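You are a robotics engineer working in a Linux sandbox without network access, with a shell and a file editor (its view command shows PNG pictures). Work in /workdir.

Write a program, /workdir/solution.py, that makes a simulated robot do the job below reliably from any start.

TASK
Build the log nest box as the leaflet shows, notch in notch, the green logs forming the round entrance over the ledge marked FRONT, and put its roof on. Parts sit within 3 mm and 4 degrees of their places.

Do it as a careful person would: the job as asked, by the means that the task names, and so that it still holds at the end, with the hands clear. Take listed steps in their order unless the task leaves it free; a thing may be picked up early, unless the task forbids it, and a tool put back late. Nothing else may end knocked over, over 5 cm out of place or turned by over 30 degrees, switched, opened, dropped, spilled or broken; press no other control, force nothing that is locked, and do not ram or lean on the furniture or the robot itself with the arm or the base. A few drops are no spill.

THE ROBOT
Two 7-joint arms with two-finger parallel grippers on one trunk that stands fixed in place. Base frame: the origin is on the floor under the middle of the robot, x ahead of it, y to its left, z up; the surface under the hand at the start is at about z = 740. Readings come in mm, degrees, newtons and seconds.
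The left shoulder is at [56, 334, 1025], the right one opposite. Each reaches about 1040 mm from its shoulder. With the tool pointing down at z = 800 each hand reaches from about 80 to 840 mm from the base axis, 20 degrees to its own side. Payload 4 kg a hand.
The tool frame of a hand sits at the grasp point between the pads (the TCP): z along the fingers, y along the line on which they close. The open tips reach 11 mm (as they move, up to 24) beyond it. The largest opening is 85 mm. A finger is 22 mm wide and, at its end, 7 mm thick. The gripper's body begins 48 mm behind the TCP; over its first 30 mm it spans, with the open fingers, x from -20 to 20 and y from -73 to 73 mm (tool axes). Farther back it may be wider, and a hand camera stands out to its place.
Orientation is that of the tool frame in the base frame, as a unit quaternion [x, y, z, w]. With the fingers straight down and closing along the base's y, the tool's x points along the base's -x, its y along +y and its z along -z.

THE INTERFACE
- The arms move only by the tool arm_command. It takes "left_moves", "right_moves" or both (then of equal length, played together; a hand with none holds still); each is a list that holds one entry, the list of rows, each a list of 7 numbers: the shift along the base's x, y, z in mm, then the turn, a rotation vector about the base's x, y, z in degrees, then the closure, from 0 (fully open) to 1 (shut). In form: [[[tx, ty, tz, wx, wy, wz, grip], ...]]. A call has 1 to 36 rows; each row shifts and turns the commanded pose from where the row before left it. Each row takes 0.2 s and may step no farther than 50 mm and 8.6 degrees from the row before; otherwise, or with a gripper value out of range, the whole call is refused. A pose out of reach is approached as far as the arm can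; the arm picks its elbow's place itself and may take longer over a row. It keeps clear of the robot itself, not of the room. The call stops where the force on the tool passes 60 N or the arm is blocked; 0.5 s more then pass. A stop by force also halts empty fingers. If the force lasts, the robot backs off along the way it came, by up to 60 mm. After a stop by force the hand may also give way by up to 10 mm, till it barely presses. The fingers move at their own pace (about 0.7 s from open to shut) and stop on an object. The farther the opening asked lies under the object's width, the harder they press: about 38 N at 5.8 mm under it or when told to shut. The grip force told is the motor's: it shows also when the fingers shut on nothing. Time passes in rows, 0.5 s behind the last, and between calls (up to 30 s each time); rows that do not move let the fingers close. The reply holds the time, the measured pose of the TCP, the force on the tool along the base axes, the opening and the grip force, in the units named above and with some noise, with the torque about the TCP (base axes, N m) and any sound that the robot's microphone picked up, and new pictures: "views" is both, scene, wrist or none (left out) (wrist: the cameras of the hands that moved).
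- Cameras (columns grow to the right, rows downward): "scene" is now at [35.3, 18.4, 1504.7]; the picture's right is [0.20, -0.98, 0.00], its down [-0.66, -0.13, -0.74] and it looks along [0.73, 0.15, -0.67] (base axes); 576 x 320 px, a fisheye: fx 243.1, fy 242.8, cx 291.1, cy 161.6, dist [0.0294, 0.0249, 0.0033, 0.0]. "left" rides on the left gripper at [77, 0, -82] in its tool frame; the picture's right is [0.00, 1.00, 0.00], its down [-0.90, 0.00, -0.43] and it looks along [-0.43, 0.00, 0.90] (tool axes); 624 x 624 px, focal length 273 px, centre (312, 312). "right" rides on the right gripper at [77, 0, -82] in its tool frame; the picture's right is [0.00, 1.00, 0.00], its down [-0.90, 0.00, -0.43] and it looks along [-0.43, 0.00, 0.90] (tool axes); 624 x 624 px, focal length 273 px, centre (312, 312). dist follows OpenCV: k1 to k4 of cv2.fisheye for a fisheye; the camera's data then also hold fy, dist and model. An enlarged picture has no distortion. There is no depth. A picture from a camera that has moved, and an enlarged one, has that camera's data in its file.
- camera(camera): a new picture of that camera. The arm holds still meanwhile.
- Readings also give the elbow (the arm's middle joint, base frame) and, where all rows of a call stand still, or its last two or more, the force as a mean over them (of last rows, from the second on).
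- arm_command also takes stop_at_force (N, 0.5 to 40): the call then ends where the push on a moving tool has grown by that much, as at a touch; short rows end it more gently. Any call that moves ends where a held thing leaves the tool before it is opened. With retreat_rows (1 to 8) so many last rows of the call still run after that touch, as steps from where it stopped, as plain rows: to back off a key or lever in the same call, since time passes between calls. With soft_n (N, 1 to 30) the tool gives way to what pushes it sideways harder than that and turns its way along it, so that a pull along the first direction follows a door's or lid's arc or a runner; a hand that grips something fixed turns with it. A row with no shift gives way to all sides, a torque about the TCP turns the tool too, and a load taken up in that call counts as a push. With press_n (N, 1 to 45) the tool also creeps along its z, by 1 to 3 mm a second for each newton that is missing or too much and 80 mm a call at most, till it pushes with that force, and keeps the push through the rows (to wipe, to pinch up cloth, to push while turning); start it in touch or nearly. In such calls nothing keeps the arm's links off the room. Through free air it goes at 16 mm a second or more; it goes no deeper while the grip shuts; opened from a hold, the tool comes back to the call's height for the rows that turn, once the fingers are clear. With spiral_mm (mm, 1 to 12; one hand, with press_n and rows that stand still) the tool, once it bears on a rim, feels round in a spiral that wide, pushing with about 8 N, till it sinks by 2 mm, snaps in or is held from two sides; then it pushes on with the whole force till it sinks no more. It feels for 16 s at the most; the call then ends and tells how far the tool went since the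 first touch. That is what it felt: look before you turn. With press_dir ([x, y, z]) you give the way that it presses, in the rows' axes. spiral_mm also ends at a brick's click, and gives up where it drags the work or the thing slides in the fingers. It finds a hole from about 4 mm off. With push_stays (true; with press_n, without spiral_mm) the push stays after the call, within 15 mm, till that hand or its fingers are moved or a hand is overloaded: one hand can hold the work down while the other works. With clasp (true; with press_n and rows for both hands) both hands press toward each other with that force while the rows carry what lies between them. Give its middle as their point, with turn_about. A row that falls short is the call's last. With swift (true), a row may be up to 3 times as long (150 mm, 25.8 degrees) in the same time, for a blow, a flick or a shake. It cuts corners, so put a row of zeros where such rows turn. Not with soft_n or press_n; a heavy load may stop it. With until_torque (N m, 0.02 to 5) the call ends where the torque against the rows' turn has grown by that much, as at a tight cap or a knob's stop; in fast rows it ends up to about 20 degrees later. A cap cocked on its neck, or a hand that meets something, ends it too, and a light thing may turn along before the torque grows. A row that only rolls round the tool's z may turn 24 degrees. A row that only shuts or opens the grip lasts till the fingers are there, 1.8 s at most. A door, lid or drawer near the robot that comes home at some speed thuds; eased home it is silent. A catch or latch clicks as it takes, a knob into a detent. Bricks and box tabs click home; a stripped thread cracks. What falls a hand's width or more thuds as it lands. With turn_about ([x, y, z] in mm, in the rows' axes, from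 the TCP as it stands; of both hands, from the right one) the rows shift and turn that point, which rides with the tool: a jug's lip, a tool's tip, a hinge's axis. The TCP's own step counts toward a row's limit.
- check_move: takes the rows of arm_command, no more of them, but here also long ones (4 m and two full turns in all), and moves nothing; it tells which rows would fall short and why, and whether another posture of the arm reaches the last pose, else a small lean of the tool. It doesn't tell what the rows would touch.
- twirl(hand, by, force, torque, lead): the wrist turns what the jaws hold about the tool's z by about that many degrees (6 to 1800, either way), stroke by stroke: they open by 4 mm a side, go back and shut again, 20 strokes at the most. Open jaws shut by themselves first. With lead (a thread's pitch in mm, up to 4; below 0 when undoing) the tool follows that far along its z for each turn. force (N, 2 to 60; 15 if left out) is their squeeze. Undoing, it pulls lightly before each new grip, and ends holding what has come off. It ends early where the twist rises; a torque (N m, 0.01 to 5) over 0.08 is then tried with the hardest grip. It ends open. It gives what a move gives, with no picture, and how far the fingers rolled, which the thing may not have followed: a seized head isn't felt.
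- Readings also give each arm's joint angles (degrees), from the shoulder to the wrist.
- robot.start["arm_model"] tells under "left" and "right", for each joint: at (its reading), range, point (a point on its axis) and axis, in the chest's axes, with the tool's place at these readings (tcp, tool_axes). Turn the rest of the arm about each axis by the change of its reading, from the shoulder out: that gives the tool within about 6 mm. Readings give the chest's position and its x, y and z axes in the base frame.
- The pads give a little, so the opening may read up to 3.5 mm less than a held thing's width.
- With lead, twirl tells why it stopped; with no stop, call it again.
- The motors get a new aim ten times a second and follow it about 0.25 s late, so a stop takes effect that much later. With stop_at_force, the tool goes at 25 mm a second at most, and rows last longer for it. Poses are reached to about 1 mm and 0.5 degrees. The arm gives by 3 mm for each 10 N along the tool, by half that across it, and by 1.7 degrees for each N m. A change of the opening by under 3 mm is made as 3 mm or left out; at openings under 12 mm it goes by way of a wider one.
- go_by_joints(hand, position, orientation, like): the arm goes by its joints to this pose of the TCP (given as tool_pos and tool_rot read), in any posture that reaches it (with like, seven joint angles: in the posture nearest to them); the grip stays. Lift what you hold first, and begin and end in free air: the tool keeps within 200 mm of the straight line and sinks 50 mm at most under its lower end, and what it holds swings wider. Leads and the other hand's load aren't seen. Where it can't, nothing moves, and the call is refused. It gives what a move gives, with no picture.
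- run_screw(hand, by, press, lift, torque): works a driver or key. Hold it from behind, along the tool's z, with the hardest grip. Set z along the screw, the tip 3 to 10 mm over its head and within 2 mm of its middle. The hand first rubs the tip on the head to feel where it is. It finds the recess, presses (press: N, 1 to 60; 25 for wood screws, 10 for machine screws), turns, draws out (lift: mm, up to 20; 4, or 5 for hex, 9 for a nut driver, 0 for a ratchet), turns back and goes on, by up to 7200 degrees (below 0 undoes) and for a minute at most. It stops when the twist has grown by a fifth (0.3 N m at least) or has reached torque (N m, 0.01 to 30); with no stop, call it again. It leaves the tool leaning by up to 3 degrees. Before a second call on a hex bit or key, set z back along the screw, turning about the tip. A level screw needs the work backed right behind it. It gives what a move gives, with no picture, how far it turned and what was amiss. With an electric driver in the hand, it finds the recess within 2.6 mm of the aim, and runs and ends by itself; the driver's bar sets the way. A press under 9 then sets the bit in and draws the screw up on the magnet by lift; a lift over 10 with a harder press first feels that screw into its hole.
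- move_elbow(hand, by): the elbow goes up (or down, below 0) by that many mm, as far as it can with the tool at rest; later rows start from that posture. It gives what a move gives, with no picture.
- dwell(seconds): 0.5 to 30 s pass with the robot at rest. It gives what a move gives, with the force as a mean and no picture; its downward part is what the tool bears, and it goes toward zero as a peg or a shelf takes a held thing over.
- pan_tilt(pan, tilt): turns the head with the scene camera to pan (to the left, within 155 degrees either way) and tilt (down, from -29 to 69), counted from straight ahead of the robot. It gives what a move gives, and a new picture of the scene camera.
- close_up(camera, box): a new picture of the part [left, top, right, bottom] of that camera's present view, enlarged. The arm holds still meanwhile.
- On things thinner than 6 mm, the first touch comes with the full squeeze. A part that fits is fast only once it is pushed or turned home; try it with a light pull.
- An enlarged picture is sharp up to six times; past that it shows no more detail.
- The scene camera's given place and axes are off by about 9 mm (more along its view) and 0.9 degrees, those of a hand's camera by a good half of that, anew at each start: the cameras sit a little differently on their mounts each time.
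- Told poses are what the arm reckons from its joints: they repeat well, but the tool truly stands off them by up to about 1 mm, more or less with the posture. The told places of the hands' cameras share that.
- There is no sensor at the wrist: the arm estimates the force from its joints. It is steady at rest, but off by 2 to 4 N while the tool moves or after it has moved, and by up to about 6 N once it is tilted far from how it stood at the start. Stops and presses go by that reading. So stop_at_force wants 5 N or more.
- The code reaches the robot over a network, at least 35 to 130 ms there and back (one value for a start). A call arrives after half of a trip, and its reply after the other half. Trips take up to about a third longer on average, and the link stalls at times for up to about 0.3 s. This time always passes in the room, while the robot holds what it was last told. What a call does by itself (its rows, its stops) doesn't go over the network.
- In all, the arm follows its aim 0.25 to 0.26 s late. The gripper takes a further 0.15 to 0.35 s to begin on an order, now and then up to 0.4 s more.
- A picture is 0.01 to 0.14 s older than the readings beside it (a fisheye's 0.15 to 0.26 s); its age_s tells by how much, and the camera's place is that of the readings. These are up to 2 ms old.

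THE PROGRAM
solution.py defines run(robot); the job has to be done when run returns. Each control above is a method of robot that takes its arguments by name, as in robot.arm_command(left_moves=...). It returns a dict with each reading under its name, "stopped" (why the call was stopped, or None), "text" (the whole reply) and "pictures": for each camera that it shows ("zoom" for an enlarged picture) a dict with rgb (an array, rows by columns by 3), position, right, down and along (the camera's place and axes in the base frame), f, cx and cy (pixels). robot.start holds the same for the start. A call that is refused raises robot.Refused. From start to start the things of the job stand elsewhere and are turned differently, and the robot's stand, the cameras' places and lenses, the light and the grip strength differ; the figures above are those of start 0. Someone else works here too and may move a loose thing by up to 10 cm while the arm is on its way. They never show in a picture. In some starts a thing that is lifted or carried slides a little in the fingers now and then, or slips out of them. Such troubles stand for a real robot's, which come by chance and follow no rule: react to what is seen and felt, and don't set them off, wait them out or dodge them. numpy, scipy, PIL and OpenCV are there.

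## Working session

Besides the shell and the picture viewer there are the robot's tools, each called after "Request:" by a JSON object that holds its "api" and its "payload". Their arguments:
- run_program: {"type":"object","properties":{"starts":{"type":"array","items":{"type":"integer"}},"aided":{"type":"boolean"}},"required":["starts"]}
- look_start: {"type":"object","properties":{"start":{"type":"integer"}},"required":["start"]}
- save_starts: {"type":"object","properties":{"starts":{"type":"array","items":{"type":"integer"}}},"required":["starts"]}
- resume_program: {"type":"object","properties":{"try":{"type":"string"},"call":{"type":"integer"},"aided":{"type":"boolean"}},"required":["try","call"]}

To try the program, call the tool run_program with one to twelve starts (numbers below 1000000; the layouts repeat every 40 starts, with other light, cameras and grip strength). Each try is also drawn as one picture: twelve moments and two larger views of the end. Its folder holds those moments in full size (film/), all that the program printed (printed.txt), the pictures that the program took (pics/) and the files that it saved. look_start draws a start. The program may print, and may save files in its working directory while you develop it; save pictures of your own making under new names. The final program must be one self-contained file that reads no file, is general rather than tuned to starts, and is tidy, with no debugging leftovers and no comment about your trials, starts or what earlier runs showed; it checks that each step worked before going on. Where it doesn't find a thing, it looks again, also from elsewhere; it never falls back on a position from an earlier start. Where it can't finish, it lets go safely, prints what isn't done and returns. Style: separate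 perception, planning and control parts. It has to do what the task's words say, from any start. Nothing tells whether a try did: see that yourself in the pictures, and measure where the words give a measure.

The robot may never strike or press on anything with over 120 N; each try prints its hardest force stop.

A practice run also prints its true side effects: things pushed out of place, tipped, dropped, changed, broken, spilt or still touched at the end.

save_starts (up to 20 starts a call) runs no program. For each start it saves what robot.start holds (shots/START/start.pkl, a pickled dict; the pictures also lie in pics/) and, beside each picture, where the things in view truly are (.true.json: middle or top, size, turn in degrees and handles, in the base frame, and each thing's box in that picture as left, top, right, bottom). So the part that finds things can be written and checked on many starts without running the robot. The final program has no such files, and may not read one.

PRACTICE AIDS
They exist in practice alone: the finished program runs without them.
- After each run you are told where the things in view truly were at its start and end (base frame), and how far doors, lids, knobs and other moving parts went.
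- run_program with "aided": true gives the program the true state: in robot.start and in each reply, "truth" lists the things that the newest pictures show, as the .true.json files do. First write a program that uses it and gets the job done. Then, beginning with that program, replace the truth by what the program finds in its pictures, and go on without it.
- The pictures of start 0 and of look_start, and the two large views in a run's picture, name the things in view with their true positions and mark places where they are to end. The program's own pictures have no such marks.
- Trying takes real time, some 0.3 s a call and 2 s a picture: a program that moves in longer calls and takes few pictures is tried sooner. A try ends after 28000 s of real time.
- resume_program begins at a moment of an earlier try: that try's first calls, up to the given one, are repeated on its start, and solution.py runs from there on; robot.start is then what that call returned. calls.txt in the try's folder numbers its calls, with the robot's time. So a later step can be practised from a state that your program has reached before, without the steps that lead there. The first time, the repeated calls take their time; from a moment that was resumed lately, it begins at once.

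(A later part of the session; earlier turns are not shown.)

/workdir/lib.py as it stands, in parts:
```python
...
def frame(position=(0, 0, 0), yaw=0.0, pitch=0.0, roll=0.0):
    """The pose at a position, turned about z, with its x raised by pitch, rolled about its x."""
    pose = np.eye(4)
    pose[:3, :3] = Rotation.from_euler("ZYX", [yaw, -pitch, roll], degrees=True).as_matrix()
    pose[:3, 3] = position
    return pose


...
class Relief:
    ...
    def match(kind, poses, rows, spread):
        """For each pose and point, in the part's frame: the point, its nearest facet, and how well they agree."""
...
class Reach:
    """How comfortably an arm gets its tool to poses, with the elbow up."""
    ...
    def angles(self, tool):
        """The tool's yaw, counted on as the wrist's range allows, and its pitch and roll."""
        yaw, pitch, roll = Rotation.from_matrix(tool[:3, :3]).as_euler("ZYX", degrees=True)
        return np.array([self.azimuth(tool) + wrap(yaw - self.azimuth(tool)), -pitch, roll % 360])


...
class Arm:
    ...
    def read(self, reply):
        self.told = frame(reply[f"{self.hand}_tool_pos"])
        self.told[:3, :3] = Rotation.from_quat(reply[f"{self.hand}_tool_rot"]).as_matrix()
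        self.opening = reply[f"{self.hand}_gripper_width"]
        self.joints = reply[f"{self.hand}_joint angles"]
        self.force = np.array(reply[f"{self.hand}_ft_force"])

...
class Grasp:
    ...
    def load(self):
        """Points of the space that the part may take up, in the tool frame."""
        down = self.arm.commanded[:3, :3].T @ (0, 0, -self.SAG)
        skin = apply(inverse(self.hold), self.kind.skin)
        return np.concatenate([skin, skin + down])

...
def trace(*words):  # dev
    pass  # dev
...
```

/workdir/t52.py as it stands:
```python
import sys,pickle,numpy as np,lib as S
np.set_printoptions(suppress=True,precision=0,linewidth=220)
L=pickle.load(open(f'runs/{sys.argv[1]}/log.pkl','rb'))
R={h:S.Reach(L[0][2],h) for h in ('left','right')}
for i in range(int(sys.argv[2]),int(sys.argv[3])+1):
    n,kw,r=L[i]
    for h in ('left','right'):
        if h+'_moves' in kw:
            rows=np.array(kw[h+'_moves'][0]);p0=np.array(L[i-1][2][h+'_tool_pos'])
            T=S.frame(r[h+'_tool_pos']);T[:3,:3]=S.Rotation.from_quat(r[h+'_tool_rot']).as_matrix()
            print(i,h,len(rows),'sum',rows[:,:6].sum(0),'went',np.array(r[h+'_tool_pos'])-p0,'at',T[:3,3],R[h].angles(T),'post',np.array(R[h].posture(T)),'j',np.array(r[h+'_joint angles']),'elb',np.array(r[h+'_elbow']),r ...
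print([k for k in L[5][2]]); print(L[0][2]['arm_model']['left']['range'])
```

```bash
cd /workdir && grep -n "^def \|^class " src/3_perception.py; sed -n '/^def locate/,/^def facing/p' src/3_perception.py | head -120
```

```text
5:class View:
58:def sample(image, pixels):
64:class EdgeProbe:
123:def fit(sights, place, start, prior, radii, against_table=True):
150:def shapes_of(parts):
154:def locate(views, kind, pose, others, prior, radii=(10, 5, 3), against_table=True):
169:def support(views, kind, pose, others):
185:def slide(before, after, kind, pose):
220:class TableMap:
320:def sunk(part, known):
328:def facing(views, pose, most=4):
337:def still_needed(needed, parts):
346:def lying_ways(kinds):
351:def rate_guesses(table, guesses, known, top, habit=0.0):
369:def choose(rated, least, needed):
382:def find_parts(table, needed, known, top, least, former=()):
396:def find_clues(table, needed, known, top):
406:def texture(view):
413:def depth_map(view, mates):
432:class Relief:
497:def rate_strays(relief, table, kind, known):
518:def find_strays(relief, table, needed, known):
536:def find_base(views):
549:def calibrate(views, base):
def locate(views, kind, pose, others, prior, radii=(10, 5, 3), against_table=True):
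    """The pose near the given one that fits the views.

    prior is its doubt in shift and turn: along the part, across it and upward.
    """
    axes = frame(pose[:3, 3], heading(pose))

    def moved(x):
        return axes @ twist(x) @ inverse(axes) @ pose

    sights = [(view, kind.shape, shapes_of(others)) for view in views]
    return moved(fit(sights, lambda x: [inverse(view.camera) @ moved(x) for view in views], np.zeros(6),
                     prior, radii, against_table))


def support(views, kind, pose, others):
    """The share of a part's edges that the views bear out (along or across it, whichever is less).

    It is None where too little of the part is in sight to tell.
    """
    def radius(view):
        return 4.5 if np.linalg.norm(view.camera[:3, 3] - pose[:3, 3]) < 190 else 3

    probes = [EdgeProbe(view, kind.shape, pose, shapes_of(others), radius(view)) for view in views]
    hits = np.concatenate([probe.hits() for probe in probes])
    lengthwise = np.concatenate([probe.lengthwise for probe in probes])
    if min(lengthwise.sum(), (~lengthwise).sum()) < 12:
        return None
    return min(hits[lengthwise].mean(), hits[~lengthwise].mean())


def slide(before, after, kind, pose):
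    """How a held part has moved in the fingers between two views, in its own frame; None if it can't be told.

    pose is the part's at the first view. The pictures are compared across the part's edges.
    """
    def standard(profiles):
        profiles = np.sqrt(np.minimum(profiles, 0.25))
        profiles = profiles - profiles.mean(axis=-1, keepdims=True)
        return profiles / np.sqrt((profiles ** 2).sum(axis=-1, keepdims=True) + 0.02)

    reach = 24
    after = copy.copy(after)
    after.camera, after.tool, after.gripper = before.camera, before.tool, before.gripper
    was, now = EdgeProbe(before, kind.shape, pose, [], 4), EdgeProbe(after, kind.shape, pose, [], 4 + reach)
    pattern = standard(was.strength)
    likeness = np.einsum("ik,isk->is", pattern, standard(sliding_window_view(now.strength, len(was.offsets), axis=1)))
    weights = 1 / np.where(was.lengthwise, was.lengthwise.sum(), (~was.lengthwise).sum())
    weights /= weights @ (pattern ** 2).sum(axis=1)
    best = np.zeros(3)
    for steps in (box(range(-6, 7), range(-16, 3), range(-6, 7)), box(*[np.linspace(-1, 1, 9)] * 3)):
        trials = best + steps
        moves = np.array([frame((x, 0, z), pitch=pitch) for x, z, pitch in trials])
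        columns = 2 * (was.shift(inverse(before.camera) @ pose @ moves) + reach)
        scores = sample(np.float32(likeness), np.stack(np.broadcast_arrays(columns, range(len(weights))), axis=-1))
        scores = scores @ weights - 0.02 * np.abs(trials[:, ::2]).sum(axis=1)
        best = trials[scores.argmax()]
    trace("    slide", best, scores.max())  # dev
    return frame((best[0], 0, best[1]), pitch=best[2]) if scores.max() > 0.4 else None


ON_TABLE = (6, 6, 0.01, 0.01, 0.01, 4)
IN_PLACE = (1, 1, 1, 1, 1, 1)
ASTRAY = (3, 2, 2, 6, 2, 2)


class TableMap:
    """What stands on the table, from above: a cell is free if any view sees the table through it."""

    CELL = 3.0
    XS, YS = np.arange(360, 1030, CELL), np.arange(-720, 720, CELL)

    def __init__(self, views):
        self.views = views
        self.clear = [self.clear_pixels(view) for view in views]
        self.levels = {}

    @staticmethod
    def clear_pixels(view):
        height, width = view.warmth.shape
        grid = np.stack(np.meshgrid(np.arange(4, width, 8), np.arange(4, height, 8)), axis=-1).reshape(-1, 2)
        rays = np.column_stack([(grid - view.centre) / view.focal, np.ones(len(grid))])
        clear = view.sees(apply(view.camera, 300 * rays), border=0).reshape(height // 8, width // 8)
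        clear = cv2.erode(clear.astype(np.float32), np.ones((3, 3)), borderValue=0)
        return cv2.resize(clear, (width, height))

    def probe(self, points):
        """How surely each point is filled (nan where no view sees it), and how green it is."""
        filled, green, seen = np.full(points.shape[:-1], np.nan), 0.0, 0
        for view, clear in zip(self.views, self.clear):
            pixels = view.pixels(apply(inverse(view.camera), points)).clip(-1, 2000)
            valid = sample(clear, pixels) > 0.99
            warm = ((sample(view.warmth, pixels) - 0.15) / 0.25).clip(0, 1)
            filled = np.fmin(filled, np.where(valid, warm, np.nan))
            green = green + valid * (sample(view.redness, pixels) < 0.17)
            seen = seen + valid
        return filled, green / np.maximum(seen, 1)

    def level(self, height):
        if height not in self.levels:
            cells = np.stack(np.meshgrid(self.XS, self.YS, [TABLE_Z + height], indexing="ij"), axis=-1)[:, :, 0]
            filled, green = self.probe(cells)
            self.levels[height] = np.nan_to_num(filled, nan=0.3), green
        return self.levels[height]

    def top(self):
        """The space over the table top, as far as the views show it."""
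        free = cv2.morphologyEx(np.uint8(self.level(0)[0] < 0.05), cv2.MORPH_OPEN, np.ones((9, 9)))
        _, labels, stats, _ = cv2.connectedComponentsWithStats(free)
        i, j = np.nonzero(labels == 1 + stats[1:, cv2.CC_STAT_AREA].argmax())
        corners = cv2.boxPoints(cv2.minAreaRect(np.float32([self.XS[i], self.YS[j]]).T))
        return Solid([[(x, y, z) for x, y in corners for z in (0, 2 * TABLE_Z)]])

    def hollowness(self, part):
        """The share of a part's inside through which the table is seen."""
        return (self.probe(apply(part.pose, part.kind.core))[0] < 0.15).mean()

    def plausible(self, part, known, top):
        """Whether a part could be there, with some view showing much of it against the table."""
        def in_the_open(view):
```

```bash
cd /workdir && for d in runs/01[56]_* runs/020_* runs/021_start8[3-9] runs/021_start9*; do [ -f $d/trace.txt ] && python3 - $d <<'E'
import sys,re
L=open(sys.argv[1]+'/trace.txt').read().splitlines()
name=''
for i,l in enumerate(L):
    m=re.match(r'\d+ step (\d+), (\w+)',l)
    if m: name=m.group(1)+m.group(2)
    if ' borne ' in l:
        v=[float(x) for x in re.findall(r'-?\d+\.?\d*',l.split('borne')[1])]
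        if v[2]<2.5:
            nx=[x for x in L[i+1:i+4] if 'check' in x]
            if nx: print(sys.argv[1][5:],l.split()[0],name,v[:6],re.sub(' +',' ',nx[0]))
E
done; python3 - <<'E'
import glob,re,numpy as np
np.set_printoptions(suppress=True,precision=2)
R=[];S=[]
for d in glob.glob('/workdir/runs/02[01]_*'):
    if 'start80' in d or 'start94' in d: continue
    L=open(d+'/trace.txt').read().splitlines()
    for i,l in enumerate(L):
        if '  set False' in l and i+1<len(L) and '  check' in L[i+1]:
            S.append([float(x) for x in re.findall(r'-?\d+\.?\d*',l.split('False')[1])][:6])
            R.append([float(x) for x in re.findall(r'-?\d+\.?\d*',L[i+1].split('check')[1])])
R=np.array(R);S=np.array(S);print(len(R))
for A in (S,R): print(np.percentile(A,[0,1,5,50,95,99,100],axis=0))
E
```

```text
015_start0 61 2front [0.4, -0.3, -0.1, 0.0, -0.1, -0.1] 63 check [-0.2 -1. -1. -0.9 -0.1 -0.1] 0.76
015_start0 220 10front [1.0, 0.6, 1.6, -0.1, -0.2, 0.2] 222 check [ 1.1 -1.5 -0.4 0. -0. 0.5] 0.92
015_start43 232 10back [-0.0, -0.4, 1.3, -0.1, 0.1, -0.0] 234 check [-0. -0.2 0.3 0.3 -0.3 0.1] 0.95
015_start50 31 2back [-0.0, -0.8, -0.3, -0.2, -0.0, 0.1] 33 check [ 1.4 -0.8 -0.1 -0.7 0.3 0. ] 0.71
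016_start42 220 6front [0.5, -2.0, -0.0, -0.6, -0.2, -0.2] 222 check [ 0.4 -0.5 -0.5 -0.6 -0. 0. ] 0.76
016_start42 320 8back [1.2, -1.2, 0.1, -0.4, 0.4, -0.4] 322 check [ 1.4 -0.3 0.4 1. -0.1 -0.3] 0.64
016_start52 351 7left [1.0, -0.4, -0.1, -0.3, -0.2, 0.1] 353 check [ 1.3 -0.5 -0.1 2.2 -0.4 -0.2] 0.85
016_start52 405 8front [-1.2, -0.4, 0.1, -0.3, 0.1, 0.0] 407 check [ 0.7 0.7 1.2 2.2 -0.9 -0. ] 0.64
016_start59 174 4back [-0.2, -1.2, -0.8, -0.1, -0.4, 0.1] 176 check [ 0.4 -2. 1.3 -1.8 0. 0.1] 0.66
020_start82 188 10front [0.6, -1.2, 1.7, -0.3, -0.9, 0.0] 190 check [ 0.2 -0.5 -0.3 0.1 0.1 0.2] 0.98
020_start84 284 10front [-0.2, -1.2, 0.9, -0.3, -0.4, 0.2] 286 check [-0.6 0.3 0.1 0. 0.1 0.1] 0.98
020_start91 60 2front [0.2, 0.4, -0.2, 0.2, 0.1, 0.1] 62 check [-0.7 -0.8 -0.1 -1.5 1.2 -0.1] 0.73
020_start91 249 10front [0.0, -1.5, 1.0, -0.3, -1.4, -0.1] 251 check [ 2. -0.4 -0.2 0.2 0.1 -0.2] 0.96
020_start95 52 3left [0.5, -0.4, -0.1, 0.0, -0.3, -0.2] 54 check [ 0.1 -0.1 -0.7 2.2 -0.8 -0.3] 0.73
020_start95 91 5left [1.3, -0.2, 0.0, 0.0, -0.2, -0.1] 93 check [ 1.3 -0.5 0.3 -3.1 -1.3 -0.2] 0.82
021_start83 86 5left [1.3, 0.0, -0.1, 0.1, -0.2, 0.0] 88 check [ 1.1 -0.3 -0.5 2.2 -0.6 -0.3] 0.79
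021_start85 143 6front [1.1, 1.1, -0.1, 0.5, 0.1, 0.1] 145 check [-0.7 -1.8 -1.1 0.1 -0. -0.1] 0.68
021_start85 178 8back [-0.1, -0.6, 1.1, -0.7, 0.9, 0.1] 180 check [ 0.6 0.1 0.3 0.6 0.8 -0. ] 0.75
021_start87 31 2back [-0.1, 0.0, -0.4, -0.2, -0.2, 0.0] 33 check [ 1.2 -0.7 0.1 2.2 -0.3 -0. ] 0.7
021_start87 161 8front [1.0, -0.7, 2.2, -0.5, 0.7, 0.1] 163 check [ 0.9 -0.6 -0. 1.7 -0.5 -0.7] 0.66
021_start87 175 9left [1.6, -0.2, -0.5, -0.3, -0.5, -0.2] 177 check [ 1. 0.6 -0.4 0.1 -0.2 -0.2] 0.72
021_start87 213 10front [-0.4, -0.6, 0.3, -0.4, 0.2, -0.1] 215 check [ 1.2 -1.8 0.2 -0. -0.2 -0.1] 0.86
021_start92 100 4front [0.0, -1.1, 0.1, -0.1, -0.1, -0.2] 102 check [ 0.3 0.3 0.3 3.4 -0.8 -0.2] 0.81
021_start92 159 7right [0.8, 0.3, 0.1, 0.1, -0.3, -0.2] 161 check [ 0.9 0.7 -0.1 3.1 -0.3 -0. ] 0.78
021_start92 169 8back [2.4, -0.8, -1.1, -0.3, 1.3, -0.4] 171 check [ 0.7 -0.6 1.7 1.3 0.3 -0. ] 0.52
021_start92 179 8front [1.1, -0.5, 1.5, -0.1, 0.9, -0.1] 181 check [ 0.6 -0.6 0.1 1.9 -0.4 0.7] 0.73
021_start92 231 10back [-0.7, -1.5, 1.3, -0.3, -0.3, 0.0] 233 check [-1.1 0.9 -0.3 -0.1 0.4 0. ] 0.91
021_start94 79 2front [-0.1, 0.7, -0.2, 0.3, -0.3, -0.1] 81 check [ 0.1 0.3 -0.6 3.6 0.4 0.1] 0.74
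021_start94 291 8front [1.8, 1.0, 1.8, 0.5, 0.8, -0.1] 293 check [-0.7 -0. 0.7 -1.1 0.6 -0.3] 0.45
021_start94 326 9left [2.1, -0.7, 2.3, 0.0, 1.7, -0.0] 328 check [2. 0.5 2.1 3.2 1.9 0. ] 0.76
248
[[-1.1  -1.5  -0.5  -0.4  -0.5  -0.4 ]
 [-0.8  -1.2  -0.3  -0.35 -0.3  -0.4 ]
 [-0.6  -0.7  -0.2  -0.26 -0.3  -0.3 ]
 [ 0.1   0.    0.3   0.    0.    0.  ]
 [ 0.8   0.66  0.9   0.3   0.2   0.2 ]
 [ 1.15  0.9   1.25  0.4   0.35  0.3 ]
 [ 1.4   1.1   1.6   0.4   0.5   0.4 ]]
[[-1.8  -1.7  -1.6  -3.3  -1.6  -0.7   0.55]
 [-1.45 -1.3  -1.35 -3.05 -1.35 -0.6   0.59]
 [-0.9  -1.   -1.   -1.9  -0.96 -0.4   0.63]
 [ 0.3  -0.1  -0.3   0.3  -0.1  -0.1   0.73]
 [ 1.26  1.    0.66  2.7   0.8   0.3   0.95]
 [ 1.55  1.65  0.9   3.    1.15  0.55  0.97]
 [ 2.2   1.9   1.1   3.1   1.2   0.7   0.99]]
```

```bash
cd /workdir && awk '$1>=283' runs/021_start94/trace.txt | sed -E 's/ +/ /g' | grep -v "look \|grip " | cut -c1-150 | head -90; cat t55.py; grep -h " check" runs/01[5-9]_*/trace.txt runs/02*_*/trace.txt | awk '{print $1}' | wc -l
```

```text
289 slide [0.2 0.2 0.2] 0.63
290 set True [ 1.1 0.7 7. 0.1 0.3 -0. ] [-1.9 -2.2 0.8]
291 slide [ 0.8 -0.2 -0.5] 0.58
291 borne [ 1.8 1. 1.8 0.5 0.8 -0.1] [-2.3 -2.2 13.1]
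293 check [-0.7 -0. 0.7 -1.1 0.6 -0.3] 0.45
293 step 9, left wall log wall left [537.6 363.5 756. ] [ 1.9 -0. 180. ] [-14. 0. 15.] 36.0 
299 STOPPED stopped in row 7 (left hand): the held thing left the tool; the commanded pose is now the measured one
299 DROPPED at [593.8 191.4 887.5]
315 found wall [588. 248. 756.] [-0. -0.] 9 r0.76 missing []
315 step 9, left wall log wall left [588.1 247.6 756. ] [ 9.1 10. 180. ] [-2.4 -0. 16.5] 36.0 
321 slide [0. 0. 0.] 0.76
322 set True [ 0.9 -0.1 6.6 -0.1 -0.1 -0.2] [-2.9 0.9 1.1]
323 slide [ 0.2 0. -2.8] 0.67
323 borne [ 2. 0. 3.2 -0.3 2.2 0. ] [-2.6 0.4 13.6]
325 set False [ 0.8 -0.5 3.2 0.1 0.1 -0. ] [-0.3 0.8 6.4]
326 slide [ 0.2 0. -5. ] 0.59
326 borne [ 2.1 -0.7 2.3 0. 1.7 -0. ] [-0.8 0.8 13.2]
328 check [2. 0.5 2.1 3.2 1.9 0. ] 0.76
328 step 9, right wall log wall right [ 693.2 -539.4 756. ] [-30. 10. 180.] [-2.4 0. 16.5] 36.0 
335 slide [ 0. -5. 0.2] 0.62
336 set True [ 1.1 -0.9 6.4 -0.1 -0. 0.3] [ 0.2 -0.3 2.8]
337 slide [ 0. -4.2 -2.2] 0.63
337 borne [ 1.5 -0.8 3.9 0.1 2.5 0.1] [ 0.5 -1. 12.8]
339 set False [ 0.8 -0.7 3.9 0.3 0.2 -0.3] [ 2.8 -0.7 8. ]
340 slide [ 0. -3.8 -4.5] 0.56
340 borne [ 1.4 -0.5 3.2 0.3 2. -0.2] [ 0.2 -2.1 14.5]
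342 set True [ 0.4 0.4 6.2 0.1 -0.1 -0.2] [-0.9 -1.3 1.9]
343 slide [ 0. -3.8 -4.5] 0.53
343 borne [ 0.8 0.5 5.7 0.3 -0.6 -0.2] [-1.6 -2.2 13.8]
345 set True [ 1.1 -0.1 8.4 0.3 -0.6 0.2] [-0.1 -2.2 1.7]
346 slide [ 0. -3.8 -4.5] 0.55
346 borne [ 1. 0.6 7.4 0.4 -1.2 0.3] [-2.4 -3.8 12.9]
348 set True [ 0.2 -0. 8.6 0.1 -0.1 -0.2] [ 1. -1.8 1.7]
349 slide [ 0. -3.8 -4.5] 0.55
349 borne [ 1.2 0.5 8.2 0.1 -0.6 -0.2] [ 0.4 -2.6 13.4]
351 set True [ 0.8 -0.3 8.9 -0.1 -0.2 0.2] [ 0.8 -1.4 1.8]
352 slide [ 0. -3.8 -4.5] 0.54
352 borne [ 1. 0.6 7.6 0.1 -0.8 0.2] [-2.2 -3.4 14. ]
354 set True [ 0.8 0.1 9.2 0.1 0.1 -0.2] [ 2.6 -1.7 1.5]
355 slide [ 0. -3.8 -4.5] 0.56
355 borne [ 1.1 0.3 8.7 0.3 -0.2 -0.3] [ 1.8 -2.2 13.4]
356 PUT BACK
357 slide [ 0. -3.8 -4.5] 0.6
358 set False [ 0.4 0.1 0.2 -0.2 -0.3 0. ] [-1. -0.5 3.9]
375 check [-0.3 -1.3 2.5 5.9 -0. 1. ] 0.4
375 found missing ['down', 'wall']
375 strays wall [667. 59. 890.] [ 1. -3.] -180 r1167.79; down [608. 1. 873.] [-16. 0.] -90 r653.73
375 relay wall left [667.1 59. 889.6] [ 0.2 6.8 179. ] [ 2.4 0. 16.5] 36.0 [694.2 240.6 756. ]
382 slide [0. 0. 0.] 0.81
383 set False [ 0.1 0.3 -1.5 -0.2 -0.1 -0.2] [-0.1 0.6 0.1]
400 found wall [694. 241. 756.] [ 0. -0.] 0 r0.82 missing []
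400 relay down left [607.8 0.6 872.9] [-84.1 18.9 162.7] [-28.8 0. 17.3] 36.0 [ 513.6 -209.1 756. ]
406 slide [0. 0. 0.] 0.71
407 set False [ 0.3 0.4 -1.6 -0.2 -0.1 -0.1] [-0.9 -0.2 -0.8]
425 found down [ 513. -209. 756.] [0. 0.] -60 r0.76 missing []
425 step 8, front green log down left [ 513. -209.4 756. ] [-60.1 10. 180. ] [21.6 0. 16.5] 36.0 
432 slide [0. 0. 0.] 0.71
433 set False [-0.1 0.5 0.5 -0.1 -0.1 -0.2] [ 1.1 -1. 2. ]
435 check [0.2 0.4 0.3 2. 0.6 0.1] 0.63
435 step 9, left wall log wall left [694.1 240.6 756. ] [ 0.2 10. 180. ] [-2.4 0. 16.5] 36.0 
441 slide [0. 0. 0.] 0.8
442 set False [ 0.1 0.8 0.8 0.1 -0.2 -0. ] [1.7 0.2 2. ]
444 check [ 0. 0.1 -0.6 2.4 -0.4 0.2] 0.8
444 step 9, right wall log wall right [ 692.2 -539.9 756. ] [-29.6 10. 180. ] [-2.4 0. 16.5] 36.0 
451 slide [0. 0. 0.] 0.76
452 set False [ 0.8 -0.2 0.6 0.1 0. 0.1] [ 1.6 -1.4 3.3]
454 check [ 1. -0.6 0.5 -1.8 -0.4 0.1] 0.79
454 step 10, back gable gable right [ 599.7 -550.1 756. ] [-42.2 20. 180. ] [-18.8 -0. 36.3] 36.0 
460 slide [0. 0. 0.] 0.73
461 set False [-0. 0.1 1.2 0. -0.4 0. ] [-0.4 0.7 6.1]
463 check [-0.5 -0.9 0.3 0.1 0.2 0.1] 0.94
463 step 10, front gable gable right [ 628.8 -408.8 756. ] [-13.9 10. 180. ] [-2.4 0. 35.5] 36.0 
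469 slide [0. 0.5 0.8] 0.75
470 set False [-0.2 0.2 0.7 -0. -0.3 0.1] [-1.4 -1.9 5.5]
472 check [-0.8 -1.5 0.3 -0.1 0.1 0.1] 0.9
472 step 11, roof roof right [ 752.6 -254.3 740. ] [ 3.1 20. 180. ] [-4.7 0. 96.2] 38.0 
478 slide [ 0. -0.2 -0.2] 0.75
479 set False [ 0.6 -0.9 0.2 0. -0. -0.2] [2. 0.1 3.5]
481 check [-0.2 -1.4 -0.7 0.3 -0.1 0. ] 0.97
482 END 407 MB 135 s cpu
import sys,pickle,numpy as np
L=pickle.load(open(f'runs/{sys.argv[1]}/log.pkl','rb'))
for i in map(int,sys.argv[2:]):
    t=L[i][2].get('truth') or []
    t=t['things'] if isinstance(t,dict) else t
    print(i,[(x['name'][:5],x['centre'],x['yaw'],x['tilt']) for x in t if x['centre'][2]>765 or 'floor' in x['name']])
795
```

```bash
cd /workdir && python3 - <<'E'
import glob,re,numpy as np
np.set_printoptions(suppress=True,precision=2,linewidth=200)
R=[]
for d in sorted(glob.glob('/workdir/runs/01[5-9]_*')+glob.glob('/workdir/runs/02[01]_*')):
    if 'start80' in d: continue
    try: L=open(d+'/trace.txt').read().splitlines()
    except: continue
    for i,l in enumerate(L):
        if '  check' in l and not ('  set' in L[i-1] or 'borne' in L[i-1]):
            v=[float(x) for x in re.findall(r'-?\d+\.?\d*',l.split('check')[1])]
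            R.append(v)
            if v[6]<0.6 or abs(v[2])>1.3 or abs(v[3])>4 or abs(v[4])>1.2: print(d[14:],l)
        elif '  check' in l:
            v=[float(x) for x in re.findall(r'-?\d+\.?\d*',l.split('check')[1])]
            if v[6]<0.58 or abs(v[2])>1.7 or abs(v[3])>4 or abs(v[4])>1.6: print('   single',d[14:],l)
R=np.array(R);print(len(R));print(np.percentile(R,[0,5,25,50,75,95,100],axis=0))
E
```

```text
   single 015_start0 175   check [-0.2 -0.8 -0.7 -1.2  0.1  0. ] 0.56
   single 015_start45 164   check [-1.3 -1.3 -0.2  0.6 -0.7 -0. ] 0.55
   single 015_start45 256   check [ 0.2 -1.3 -2.2  0.3 -0.2  0.1] 0.95
   single 015_start50 232   check [-0.4 -0.8 -0.9 -2.   0.3 -0. ] 0.57
   single 016_start44 33   check [ 0.1 -0.9 -1.1 -1.3  0.6 -0.1] 0.55
   single 016_start47 332   check [ 1.6  0.2  1.1 -1.7 -1.1 -0. ] 0.56
   single 016_start49 32   check [-0.5 -0.3  0.   1.5  0.4 -0. ] 0.51
016_start58 242   check [-0.2 -0.3 -0.1 -0.8  0.8 -0.1] 0.58
016_start58 699   check [ 0.   1.3 -1.8 -0.6 -0.1  0.4] 0.71
016_start58 816   check [ 1.8  1.  -0.7  0.6 -0.2 -0.2] 0.56
016_start58 854   check [ 1.3  0.7 -1.4  0.1  0.1 -0.2] 0.82
   single 016_start59 520   check [ 2.  -1.1  1.9 -0.5 -1.1  0.1] 0.64
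016_start59 582   check [ 1.5 -1.3 -1.4  0.3  0.4  0.2] 0.71
017_start42 106   check [-2.2  2.2 -0.5 -0.3  0.8  0.7] 0.43
017_start42 106   check [-2.4 -2.8 -1.2  0.3 -0.8  0.4] 0.57
017_start42 126   check [-1.8  2.6  0.4  0.  -0.8  1.1] 0.42
017_start42 126   check [-3.1 -2.4 -1.2  1.  -1.3 -0.2] 0.58
017_start42 141   check [-1.7  2.4  0.7 -0.7 -0.4  1.1] 0.42
017_start42 141   check [-3.1 -2.5 -0.8  1.1 -1.1  0. ] 0.59
   single 020_start88 194   check [ 0.3 -0.7 -0.7 -1.7  0.2 -0.1] 0.55
   single 021_start92 171   check [ 0.7 -0.6  1.7  1.3  0.3 -0. ] 0.52
021_start94 141   check [-0.   2.  -0.6  0.6 -0.2  0.1] 0.59
   single 021_start94 293   check [-0.7 -0.   0.7 -1.1  0.6 -0.3] 0.45
   single 021_start94 328   check [2.  0.5 2.1 3.2 1.9 0. ] 0.76
   single 021_start94 375   check [-0.3 -1.3  2.5  5.9 -0.   1. ] 0.4
158
[[-3.1  -2.8  -1.8  -1.6  -1.3  -0.6   0.42]
 [-1.44 -1.36 -1.   -0.81 -0.6  -0.4   0.59]
 [-0.3  -0.5  -0.5  -0.3  -0.2  -0.1   0.72]
 [ 0.1  -0.1   0.15  0.1   0.    0.    0.79]
 [ 0.5   0.4   0.5   0.6   0.1   0.2   0.83]
 [ 1.52  1.4   0.9   1.3   0.4   0.5   0.86]
 [ 2.4   2.6   1.3   2.7   0.8   1.1   0.89]]
```

```bash
cd /workdir && python3 - <<'E'
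import glob,re,numpy as np,collections
np.set_printoptions(suppress=True,precision=2,linewidth=200)
R=collections.defaultdict(list)
for d in sorted(glob.glob('/workdir/runs/02[01]_*')):
    if 'start80' in d: continue
    L=open(d+'/trace.txt').read().splitlines()
    name=None
    for i,l in enumerate(L):
        m=re.match(r'\d+ step (\d+), (\w+)',l)
        if m: name=int(m.group(1))
        if re.match(r'\d+ (relay|TURN|PUT)',l): name=0
        if '  set False' in l and name is not None:
            v=[float(x) for x in re.findall(r'-?\d+\.?\d*',l.split('False')[1])]
            R[name].append([v[2],v[8]])
for k in sorted(R):
    A=np.array(R[k]);print(k,len(A),'h',np.median(A[:,0]),A[:,0].std().round(2),A[:,0].max(),'Fz',np.median(A[:,1]))
E
python3 - <<'E'
import pickle,glob,numpy as np
for d in sorted(glob.glob('/workdir/runs/021_*'))[1:]:
    L=pickle.load(open(d+'/log.pkl','rb'))
    for e in L[::-1]:
        t=e[2].get('truth')
        if t: break
    t=t['things'] if isinstance(t,dict) else t
    print(d[-7:],sorted([x['centre'][2] for x in t if x['centre'][2]>765]))
E
```

```text
0 13 h -0.2 0.79 1.4 Fz 2.0
2 27 h 0.0 0.31 0.8 Fz 3.2
3 29 h 0.1 0.16 0.5 Fz 2.8
4 31 h 0.2 1.18 6.0 Fz 2.9
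5 29 h 0.3 0.75 4.4 Fz 3.4
6 29 h 0.4 0.35 1.2 Fz 3.3
7 29 h 0.5 0.23 0.9 Fz 3.3
8 31 h 0.6 1.3 5.6 Fz 3.7
9 33 h 0.5 1.43 7.6 Fz 3.1
10 28 h 0.7 0.54 2.1 Fz 3.4
11 15 h 0.2 0.39 1.2 Fz 1.0
start83 [772.0, 772.0, 789.0, 789.0, 805.0, 805.0, 821.0, 821.0, 837.0, 837.0, 854.0, 854.0, 870.0, 870.0, 886.0, 886.0]
start85 [772.0, 772.0, 789.0, 789.0, 805.0, 805.0, 821.0, 821.0, 837.0, 837.0, 854.0, 854.0, 870.0, 870.0, 886.0, 886.0]
start87 [772.0, 772.0, 789.0, 789.0, 805.0, 805.0, 821.0, 821.0, 837.0, 837.0, 854.0, 854.0, 870.0, 870.0, 886.0, 886.0]
start89 [772.0, 772.0, 789.0, 789.0, 805.0, 805.0, 821.0, 821.0, 837.0, 837.0, 854.0, 854.0, 870.0, 870.0, 886.0, 886.0]
start90 [772.0, 772.0, 789.0, 789.0, 805.0, 805.0, 821.0, 821.0, 837.0, 837.0, 854.0, 854.0, 870.0, 870.0, 886.0, 886.0]
start92 [772.0, 772.0, 789.0, 789.0, 805.0, 805.0, 821.0, 821.0, 837.0, 837.0, 854.0, 854.0, 870.0, 870.0, 886.0, 886.0]
start94 [772.0, 772.0, 789.0, 805.0, 805.0, 821.0, 821.0, 837.0, 837.0, 854.0, 854.0, 870.0, 870.0, 886.0, 886.0, 922.0]
```

```bash
cd /workdir && python3 t52.py 016_start42 314 322 | cut -c1-250; python3 t52.py 016_start44 249 251 | cut -c1-250;  python3 t52.py 016_start58 42 44 | cut -c1-250; awk '$1>=310 && $1<=323' runs/016_start42/trace.txt | cut -c1-140; awk '$1>=246 && $1<=252' runs/016_start44/trace.txt | cut -c1-140;  awk '$1>=38 && $1<=46' runs/016_start58/trace.txt | cut -c1-140
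```

```text
314 right 8 sum [0. 0. 0. 0. 0. 0.] went [ 0.  0. -0.] at [771.  12. 887.] [ 95.  53. 174.] post [28. 62. 87.] j [  -4.   90. -100.   30.   50.   71.   72.] elb [ 479. -372. 1035.] None
315 right 4 sum [ 0.  0. 20. -0.  0. -0.] went [-0. -0.  6.] at [770.  12. 892.] [ 94.  52. 175.] post [25. 64. 86.] j [ -3.  88. -98.  29.  49.  72.  71.] elb [ 479. -367. 1045.] None
316 right 5 sum [ -2.   1. -10.  -2.   0.  -0.] went [-1. -0. -5.] at [770.  12. 888.] [ 94.  51. 175.] post [26. 64. 86.] j [ -3.  88. -98.  29.  49.  72.  71.] elb [ 479. -367. 1044.] None
317 right 8 sum [0. 0. 0. 0. 0. 0.] went [ 0.  0. -0.] at [770.  12. 887.] [ 94.  52. 175.] post [26. 64. 86.] j [ -3.  88. -98.  30.  49.  72.  72.] elb [ 479. -367. 1043.] None
318 right 4 sum [ 0.  0. 20.  0.  0.  0.] went [-1.  0.  6.] at [769.  13. 893.] [ 94.  51. 175.] post [25. 65. 85.] j [ -3.  87. -96.  29.  48.  72.  71.] elb [ 479. -363. 1052.] None
319 right 6 sum [  3.   1. -11.  -1.  -0.  -0.] went [ 4.  1. -7.] at [772.  14. 886.] [ 93.  49. 175.] post [24. 65. 85.] j [ -2.  87. -95.  28.  49.  72.  70.] elb [ 479. -357. 1053.] None
320 right 8 sum [0. 0. 0. 0. 0. 0.] went [ 1.  0. -2.] at [773.  14. 884.] [ 94.  50. 175.] post [25. 64. 85.] j [ -2.  87. -95.  29.  48.  71.  71.] elb [ 479. -361. 1050.] None
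321 right 1 sum [0. 0. 0. 0. 0. 0.] went [-0. -0.  0.] at [773.  14. 885.] [ 94.  50. 175.] post [25. 64. 85.] j [ -3.  87. -95.  29.  48.  71.  71.] elb [ 479. -362. 1051.] None
322 right 6 sum [ 0.  0. 50.  0.  0.  0.] went [ 0. -0. 35.] at [773.  14. 920.] [ 93.  49. 175.] post [19. 69. 84.] j [ -1.  84. -94.  25.  47.  75.  70.] elb [ 477. -349. 1076.] None
['stopped', 'time_s', 'left_tool_pos', 'left_tool_rot', 'left_ft_force', 'left_moment', 'left_gripper_width', 'left_finger_force', 'left_joint angles', 'left_elbow', 'right_tool_pos', 'right_tool_rot', 'right_ft_force', 'right_moment', 'right_gripper
[[-175.0, 175.0], [-126.0, 126.0], [-175.0, 175.0], [2.0, 145.0], [-175.0, 175.0], [-117.0, 117.0], [-175.0, 175.0]]
249 left 3 sum [ 0. 28.  0. -0.  0. -0.] went [-1. 29. -0.] at [456. -37. 917.] [ 40.  45. 180.] post [168.  70. 106.] j [101.  70.  84.  82. -28.  68. -71.] elb [  -4.  -63. 1160.] None
250 left 4 sum [-27. -28.   0.   0.   0.  -0.] went [-4. -5.  1.] at [452. -43. 918.] [ 40.  45. 180.] post [164.  71. 107.] j [101.  70.  82.  81. -26.  68. -73.] elb [  -5.  -61. 1166.] None
251 left 16 sum [129.  56.  -1. -40.  15.  60.] went [128.  56.  -0.] at [580.  13. 918.] [100.  -0. 180.] post [ 94.  74. 131.] j [  57.   60.   71.   61.  -55.   90. -101.] elb [ 266.   26. 1231.] None
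['stopped', 'time_s', 'left_tool_pos', 'left_tool_rot', 'left_ft_force', 'left_moment', 'left_gripper_width', 'left_finger_force', 'left_joint angles', 'left_elbow', 'right_tool_pos', 'right_tool_rot', 'right_ft_force', 'right_moment', 'right_gripper
[[-175.0, 175.0], [-126.0, 126.0], [-175.0, 175.0], [2.0, 145.0], [-175.0, 175.0], [-117.0, 117.0], [-175.0, 175.0]]
42 left 3 sum [-0. 28.  0. -0.  0.  0.] went [ 0. 20.  0.] at [473.  61. 910.] [ 40.  45. 180.] post [247.  53.  99.] j [101.  66.  83. 100. -28.  52. -61.] elb [  -2.  -52. 1189.] None
43 left 3 sum [-28. -19.   0.   0.  -0.   0.] went [ 0. -0.  0.] at [473.  61. 910.] [ 40.  45. 180.] post [247.  53.  99.] j [101.  66.  83. 100. -28.  52. -61.] elb [  -2.  -53. 1189.] None
44 left 15 sum [126.  20.   0. -27.  10.  60.] went [126.  20.   0.] at [600.  80. 910.] [100.  15. 180.] post [ 64.  88. 130.] j [  53.   66.   75.   50.  -48.   98. -102.] elb [ 302.   28. 1190.] None
['stopped', 'time_s', 'left_tool_pos', 'left_tool_rot', 'left_ft_force', 'left_moment', 'left_gripper_width', 'left_finger_force', 'left_joint angles', 'left_elbow', 'right_tool_pos', 'right_tool_rot', 'right_ft_force', 'right_moment', 'right_gripper
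[[-175.0, 175.0], [-126.0, 126.0], [-175.0, 175.0], [2.0, 145.0], [-175.0, 175.0], [-117.0, 117.0], [-175.0, 175.0]]
310   grip 20.1 [ 0.2 -0.2  0.  -0.3 -0.   0.2] [1.6 0.1 0.4]
310   look 0.76 [ 0.3 -1.   0.3]
312     slide [0. 0. 0.] 0.75
313   set False [ 0.2 -0.   3.6 -0.  -1.2  0. ] [ 0.9 -1.2  3.6]
314     slide [-0.2  1.5  1.5] 0.52
314   borne [ 0.1 -0.5  4.7 -0.4 -3.  -0.1] [ 1.5 -0.6 14.1]
316   set False [-0.5 -1.   4.4 -0.  -1.1  0. ] [ 2.6 -0.9  3.9]
317     slide [-0.8  3.   2.8] 0.48
317   borne [-0.6 -1.1  5.6 -0.1 -2.6  0.1] [ 1.4 -1.  14.1]
319   set False [ 0.3 -0.5  2.7 -0.2  0.  -0.3] [ 0.5 -0.3  3.4]
320     slide [-0.2  1.5  1.8] 0.59
320   borne [ 1.2 -1.2  0.1 -0.4  0.4 -0.4] [-0.2  0.  13.5]
322   check [ 1.4 -0.3  0.4  1.  -0.1 -0.3] 0.64
322 step 8, front green log down left [ 564.  -156.2  756. ] [  6.4  10.  180. ] [21.6  0.  16.5] 36.0 
46 found WALLFLAT [563. 196. 750.] [ 0. -0.] 0 r0.80 missing []
46 relay wall left [723.8 215.9 756. ] [  1.4  10.  180. ] [-2.4  0.  16.5] 36.0 [575.7 540.4 756. ]
```

```bash
cd /workdir && python3 - <<'E'
import pickle,glob,numpy as np,lib as S
np.set_printoptions(suppress=True,precision=1,linewidth=200)
for d in sorted(glob.glob('runs/01[56]_*')+glob.glob('runs/02[01]_*')):
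    if 'start80' in d: continue
    try: L=pickle.load(open(d+'/log.pkl','rb'))
    except: continue
    R={h:S.Reach(L[0][2],h) for h in ('left','right')}
    for i in range(1,len(L)-2):
        n,kw,r=L[i]
        if 'press_n' in kw:
            h='left' if 'left_moves' in kw else 'right'
            j=i+1 if len(L[i+1][1][h+'_moves'][0])>1 else i+2
            if h+'_moves' not in L[j][1]: continue
            rows=np.array(L[j][1][h+'_moves'][0])
            T=S.frame(r[h+'_tool_pos']);T[:3,:3]=S.Rotation.from_quat(r[h+'_tool_rot']).as_matrix()
            print(d[5:],i,j-i,'sum',rows[:,:3].sum(0),'miss',np.array(L[j][2][h+'_tool_pos'])-L[j-1][2][h+'_tool_pos']-rows[:,:3].sum(0),R[h].angles(T)[:2],'F',r[h+'_ft_force'][2],L[j-1][2][h+'_ft_force'][2],L[j][2][h+'_ft_force'][2])
E
```

```text
015_start0 61 2 sum [ 0.  0. 50.] miss [-0.6  0.2 -9. ] [89.9 10.1] F 13.6 1.6 -0.2
015_start0 214 1 sum [ 0.  0. 20.] miss [-0.2 -0.7 -8.4] [89.9 19.7] F 13.8 13.8 -1.9
015_start0 217 1 sum [ 0.  0. 20.] miss [ 0.2 -0.4 -9.5] [90. 20.] F 13.8 13.8 -0.5
015_start0 220 2 sum [ 0.  0. 50.] miss [ 0.  -0.7 -9.9] [90.3 19.9] F 12.6 0.9 0.0
015_start43 232 2 sum [ 0.  0. 50.] miss [ 0.1 -0.4 -8.1] [95.1 59.8] F 13.0 4.2 1.8
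015_start50 31 2 sum [ 0.  0. 50.] miss [ -0.5   0.  -10.3] [90.2 20. ] F 13.8 1.6 1.7
016_start42 220 2 sum [ 0.  0. 50.] miss [ -1.8   0.1 -12.9] [90.  10.2] F 14.0 -1.6 -1.4
016_start42 314 1 sum [ 0.  0. 20.] miss [ -0.2  -0.1 -14.3] [94.6 53.3] F 14.1 14.1 -0.2
016_start42 317 1 sum [ 0.  0. 20.] miss [ -1.3   0.3 -14.5] [94.1 51.7] F 14.1 14.1 -2.1
016_start42 320 2 sum [ 0.  0. 50.] miss [  0.   -0.5 -14.7] [93.7 49.8] F 13.5 -1.2 -1.3
016_start52 351 2 sum [ 0.  0. 50.] miss [-0.8  1.1 -9.9] [ 0.  10.2] F 13.9 -1.1 -1.0
016_start52 405 2 sum [ 0.  0. 50.] miss [-0.8  0.8 -3.5] [90.1  9.9] F 5.8 0.1 -1.9
016_start52 843 2 sum [ 0.  0. 50.] miss [-1.   0.7 -8.1] [12.3 10.4] F 13.5 -0.8 -0.2
016_start59 69 1 sum [ 0.  0. 20.] miss [  0.7  -0.5 -13.9] [90.5 30.5] F 13.1 13.1 -4.3
016_start59 163 2 sum [ 0.  0. 50.] miss [-0.3 -0.1 -7.1] [29.7 10.2] F 14.6 0.0 -1.4
016_start59 174 2 sum [ 0.  0. 50.] miss [ -0.3   0.4 -12.6] [90.3 30.4] F 13.7 -2.8 -3.5
016_start59 279 2 sum [ 0.  0. 50.] miss [ -0.5  -0.3 -11.5] [30.   0.4] F 14.5 -2.2 -1.7
016_start59 468 2 sum [ 0.  0. 50.] miss [ -0.7  -0.7 -10.6] [30.1  0.4] F 13.4 -1.4 -1.5
016_start59 488 1 sum [ 0.  0. 20.] miss [ -3.3   0.3 -11.2] [ 0.1 10.4] F 13.4 13.4 -3.0
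020_start81 32 1 sum [ 0.  0. 20.] miss [ -1.3   0.1 -11.1] [-90.3  20. ] F 13.3 13.3 -0.6
020_start81 35 1 sum [ 0.  0. 20.] miss [  0.6  -0.9 -11.5] [-90.3  19.9] F 13.9 13.9 -0.7
020_start81 66 1 sum [ 0.  0. 20.] miss [-0.1 -0.6 -8.5] [-90.3   9.7] F 12.9 12.9 0.0
020_start81 69 1 sum [ 0.  0. 20.] miss [-0.6 -0.2 -8.7] [-89.8  10.1] F 14.3 14.3 -0.3
020_start82 188 2 sum [ 0.  0. 50.] miss [  0.   -0.4 -11.6] [90.3 20.1] F 13.4 -1.0 -2.4
020_start84 284 2 sum [ 0.  0. 50.] miss [ -0.7  -0.1 -11. ] [90.2 20.4] F 13.3 0.1 -0.9
020_start91 60 2 sum [ 0.  0. 50.] miss [-0.2  0.4 -5.7] [-90.   -0.1] F 12.5 3.4 1.0
020_start91 249 2 sum [ 0.  0. 50.] miss [ -0.6   0.5 -10.4] [90.  12.7] F 12.8 0.1 0.4
020_start95 52 2 sum [ 0.  0. 50.] miss [-0.1  0.1 -9.3] [-0.2 10.3] F 12.7 0.2 -2.3
020_start95 91 2 sum [ 0.  0. 50.] miss [-1.5  0.5 -9.4] [-0.1  0.2] F 13.8 -1.3 -1.7
020_start95 192 1 sum [ 0.  0. 20.] miss [  0.1  -0.4 -11.6] [90.1 19.8] F 13.6 13.6 -0.9
020_start95 195 1 sum [ 0.  0. 20.] miss [ -1.   -0.3 -12. ] [90.7 20.4] F 13.4 13.4 -1.9
020_start95 198 1 sum [ 0.  0. 20.] miss [  0.9  -1.3 -12.9] [90.6 17.5] F 13.5 13.5 -2.2
021_start83 86 2 sum [ 0.  0. 50.] miss [ -0.9   0.  -10.8] [-0.  10.2] F 13.6 -0.6 0.4
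021_start85 79 1 sum [ 0.  0. 20.] miss [ -1.1   0.2 -12.1] [-90.1  10. ] F 12.7 12.7 -2.1
021_start85 143 2 sum [ 0.  0. 50.] miss [ -1.3   0.9 -10.8] [-90.2  19.9] F 12.7 0.4 -2.3
021_start85 172 1 sum [ 0.  0. 20.] miss [ -1.5   0.5 -10.6] [92.8 38.8] F 9.9 9.9 -1.9
021_start85 175 1 sum [ 0.  0. 20.] miss [ -0.7   0.2 -12.2] [92.6 37. ] F 13.3 13.3 -1.6
021_start85 178 2 sum [ 0.  0. 50.] miss [ -0.8   1.  -13.1] [92.7 34.7] F 14.1 -0.3 -0.2
021_start87 31 2 sum [ 0.  0. 50.] miss [ -0.4   0.4 -10.5] [91.9 30.1] F 14.0 -1.9 -3.2
021_start87 51 1 sum [ 0.  0. 20.] miss [-0.6  0.4 -9. ] [-0.2 10.6] F 13.5 13.5 0.9
021_start87 149 1 sum [ 0.  0. 20.] miss [ -0.4  -0.1 -11.1] [93.4 45.8] F 13.4 13.4 -1.8
021_start87 161 2 sum [ 0.  0. 50.] miss [ -0.2  -0.5 -10.4] [90.2 10.1] F 13.3 -0.1 -2.4
021_start87 172 1 sum [ 0.  0. 20.] miss [ -1.3   0.1 -11.9] [ 0.1 20.9] F 11.5 11.5 -3.2
021_start87 175 2 sum [ 0.  0. 50.] miss [ -1.    1.2 -12.4] [-0.1 20.5] F 13.3 0.7 0.3
021_start87 213 2 sum [ 0.  0. 50.] miss [-0.2  1.  -9.6] [90.   9.8] F 12.3 -1.1 -3.2
021_start92 100 2 sum [ 0.  0. 50.] miss [-0.9 -0.4 -8.4] [89.6  0.1] F 12.8 1.5 -0.9
021_start92 159 2 sum [ 0.  0. 50.] miss [-0.5 -0.3 -8.5] [-0.3  0.3] F 14.1 0.2 -1.6
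021_start92 169 2 sum [ 0.  0. 50.] miss [ -1.1  -1.5 -12.6] [89.7 39. ] F 13.4 -0.5 -1.2
021_start92 179 2 sum [ 0.  0. 50.] miss [-0.5 -0.5 -9.2] [89.8 10.4] F 13.2 0.4 -0.7
021_start92 231 2 sum [ 0.  0. 50.] miss [ -0.8   0.6 -11.2] [91.  19.8] F 12.9 0.0 0.1
021_start94 79 2 sum [ 0.  0. 50.] miss [-0.6  0.2 -8.7] [-90.2  10.3] F 13.3 0.6 -1.8
021_start94 204 1 sum [ 0.  0. 20.] miss [ -1.4  -0.3 -10.9] [-0.3 10.6] F 13.5 13.5 -0.6
021_start94 291 2 sum [ 0.  0. 50.] miss [ -0.6   0.8 -10.7] [-90.3   9.7] F 13.1 -0.8 -2.7
021_start94 323 1 sum [ 0.  0. 20.] miss [ -1.8   0.1 -11. ] [ 0.  10.6] F 13.6 13.6 -1.6
021_start94 326 2 sum [ 0.  0. 50.] miss [ -2.    1.  -11.1] [-0.1 13.3] F 13.2 -0.5 -0.2
021_start94 337 1 sum [ 0.  0. 20.] miss [-1.2  0.9 -9.2] [0.1 9.8] F 12.8 12.8 0.1
021_start94 340 1 sum [ 0.  0. 20.] miss [-1.4  0.1 -8.6] [-0.3 12.5] F 14.5 14.5 -1.4
021_start94 343 1 sum [ 0.  0. 20.] miss [-1.  -0.1 -9.6] [-0.3 15.1] F 13.8 13.8 -1.5
021_start94 346 1 sum [ 0.  0. 20.] miss [  0.   -0.5 -10.9] [ 0.2 15.7] F 12.9 12.9 -1.1
021_start94 349 1 sum [ 0.  0. 20.] miss [ -1.6  -0.4 -10.5] [-0.3 15.1] F 13.4 13.4 -0.5
021_start94 352 1 sum [ 0.  0. 20.] miss [ -0.7  -0.2 -10.1] [ 0.2 15.3] F 14.0 14.0 -0.1
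021_start94 355 1 sum [ 0.  0. 20.] miss [ -0.4  -0.8 -10. ] [-0.4 14.7] F 13.4 13.4 -1.5
```

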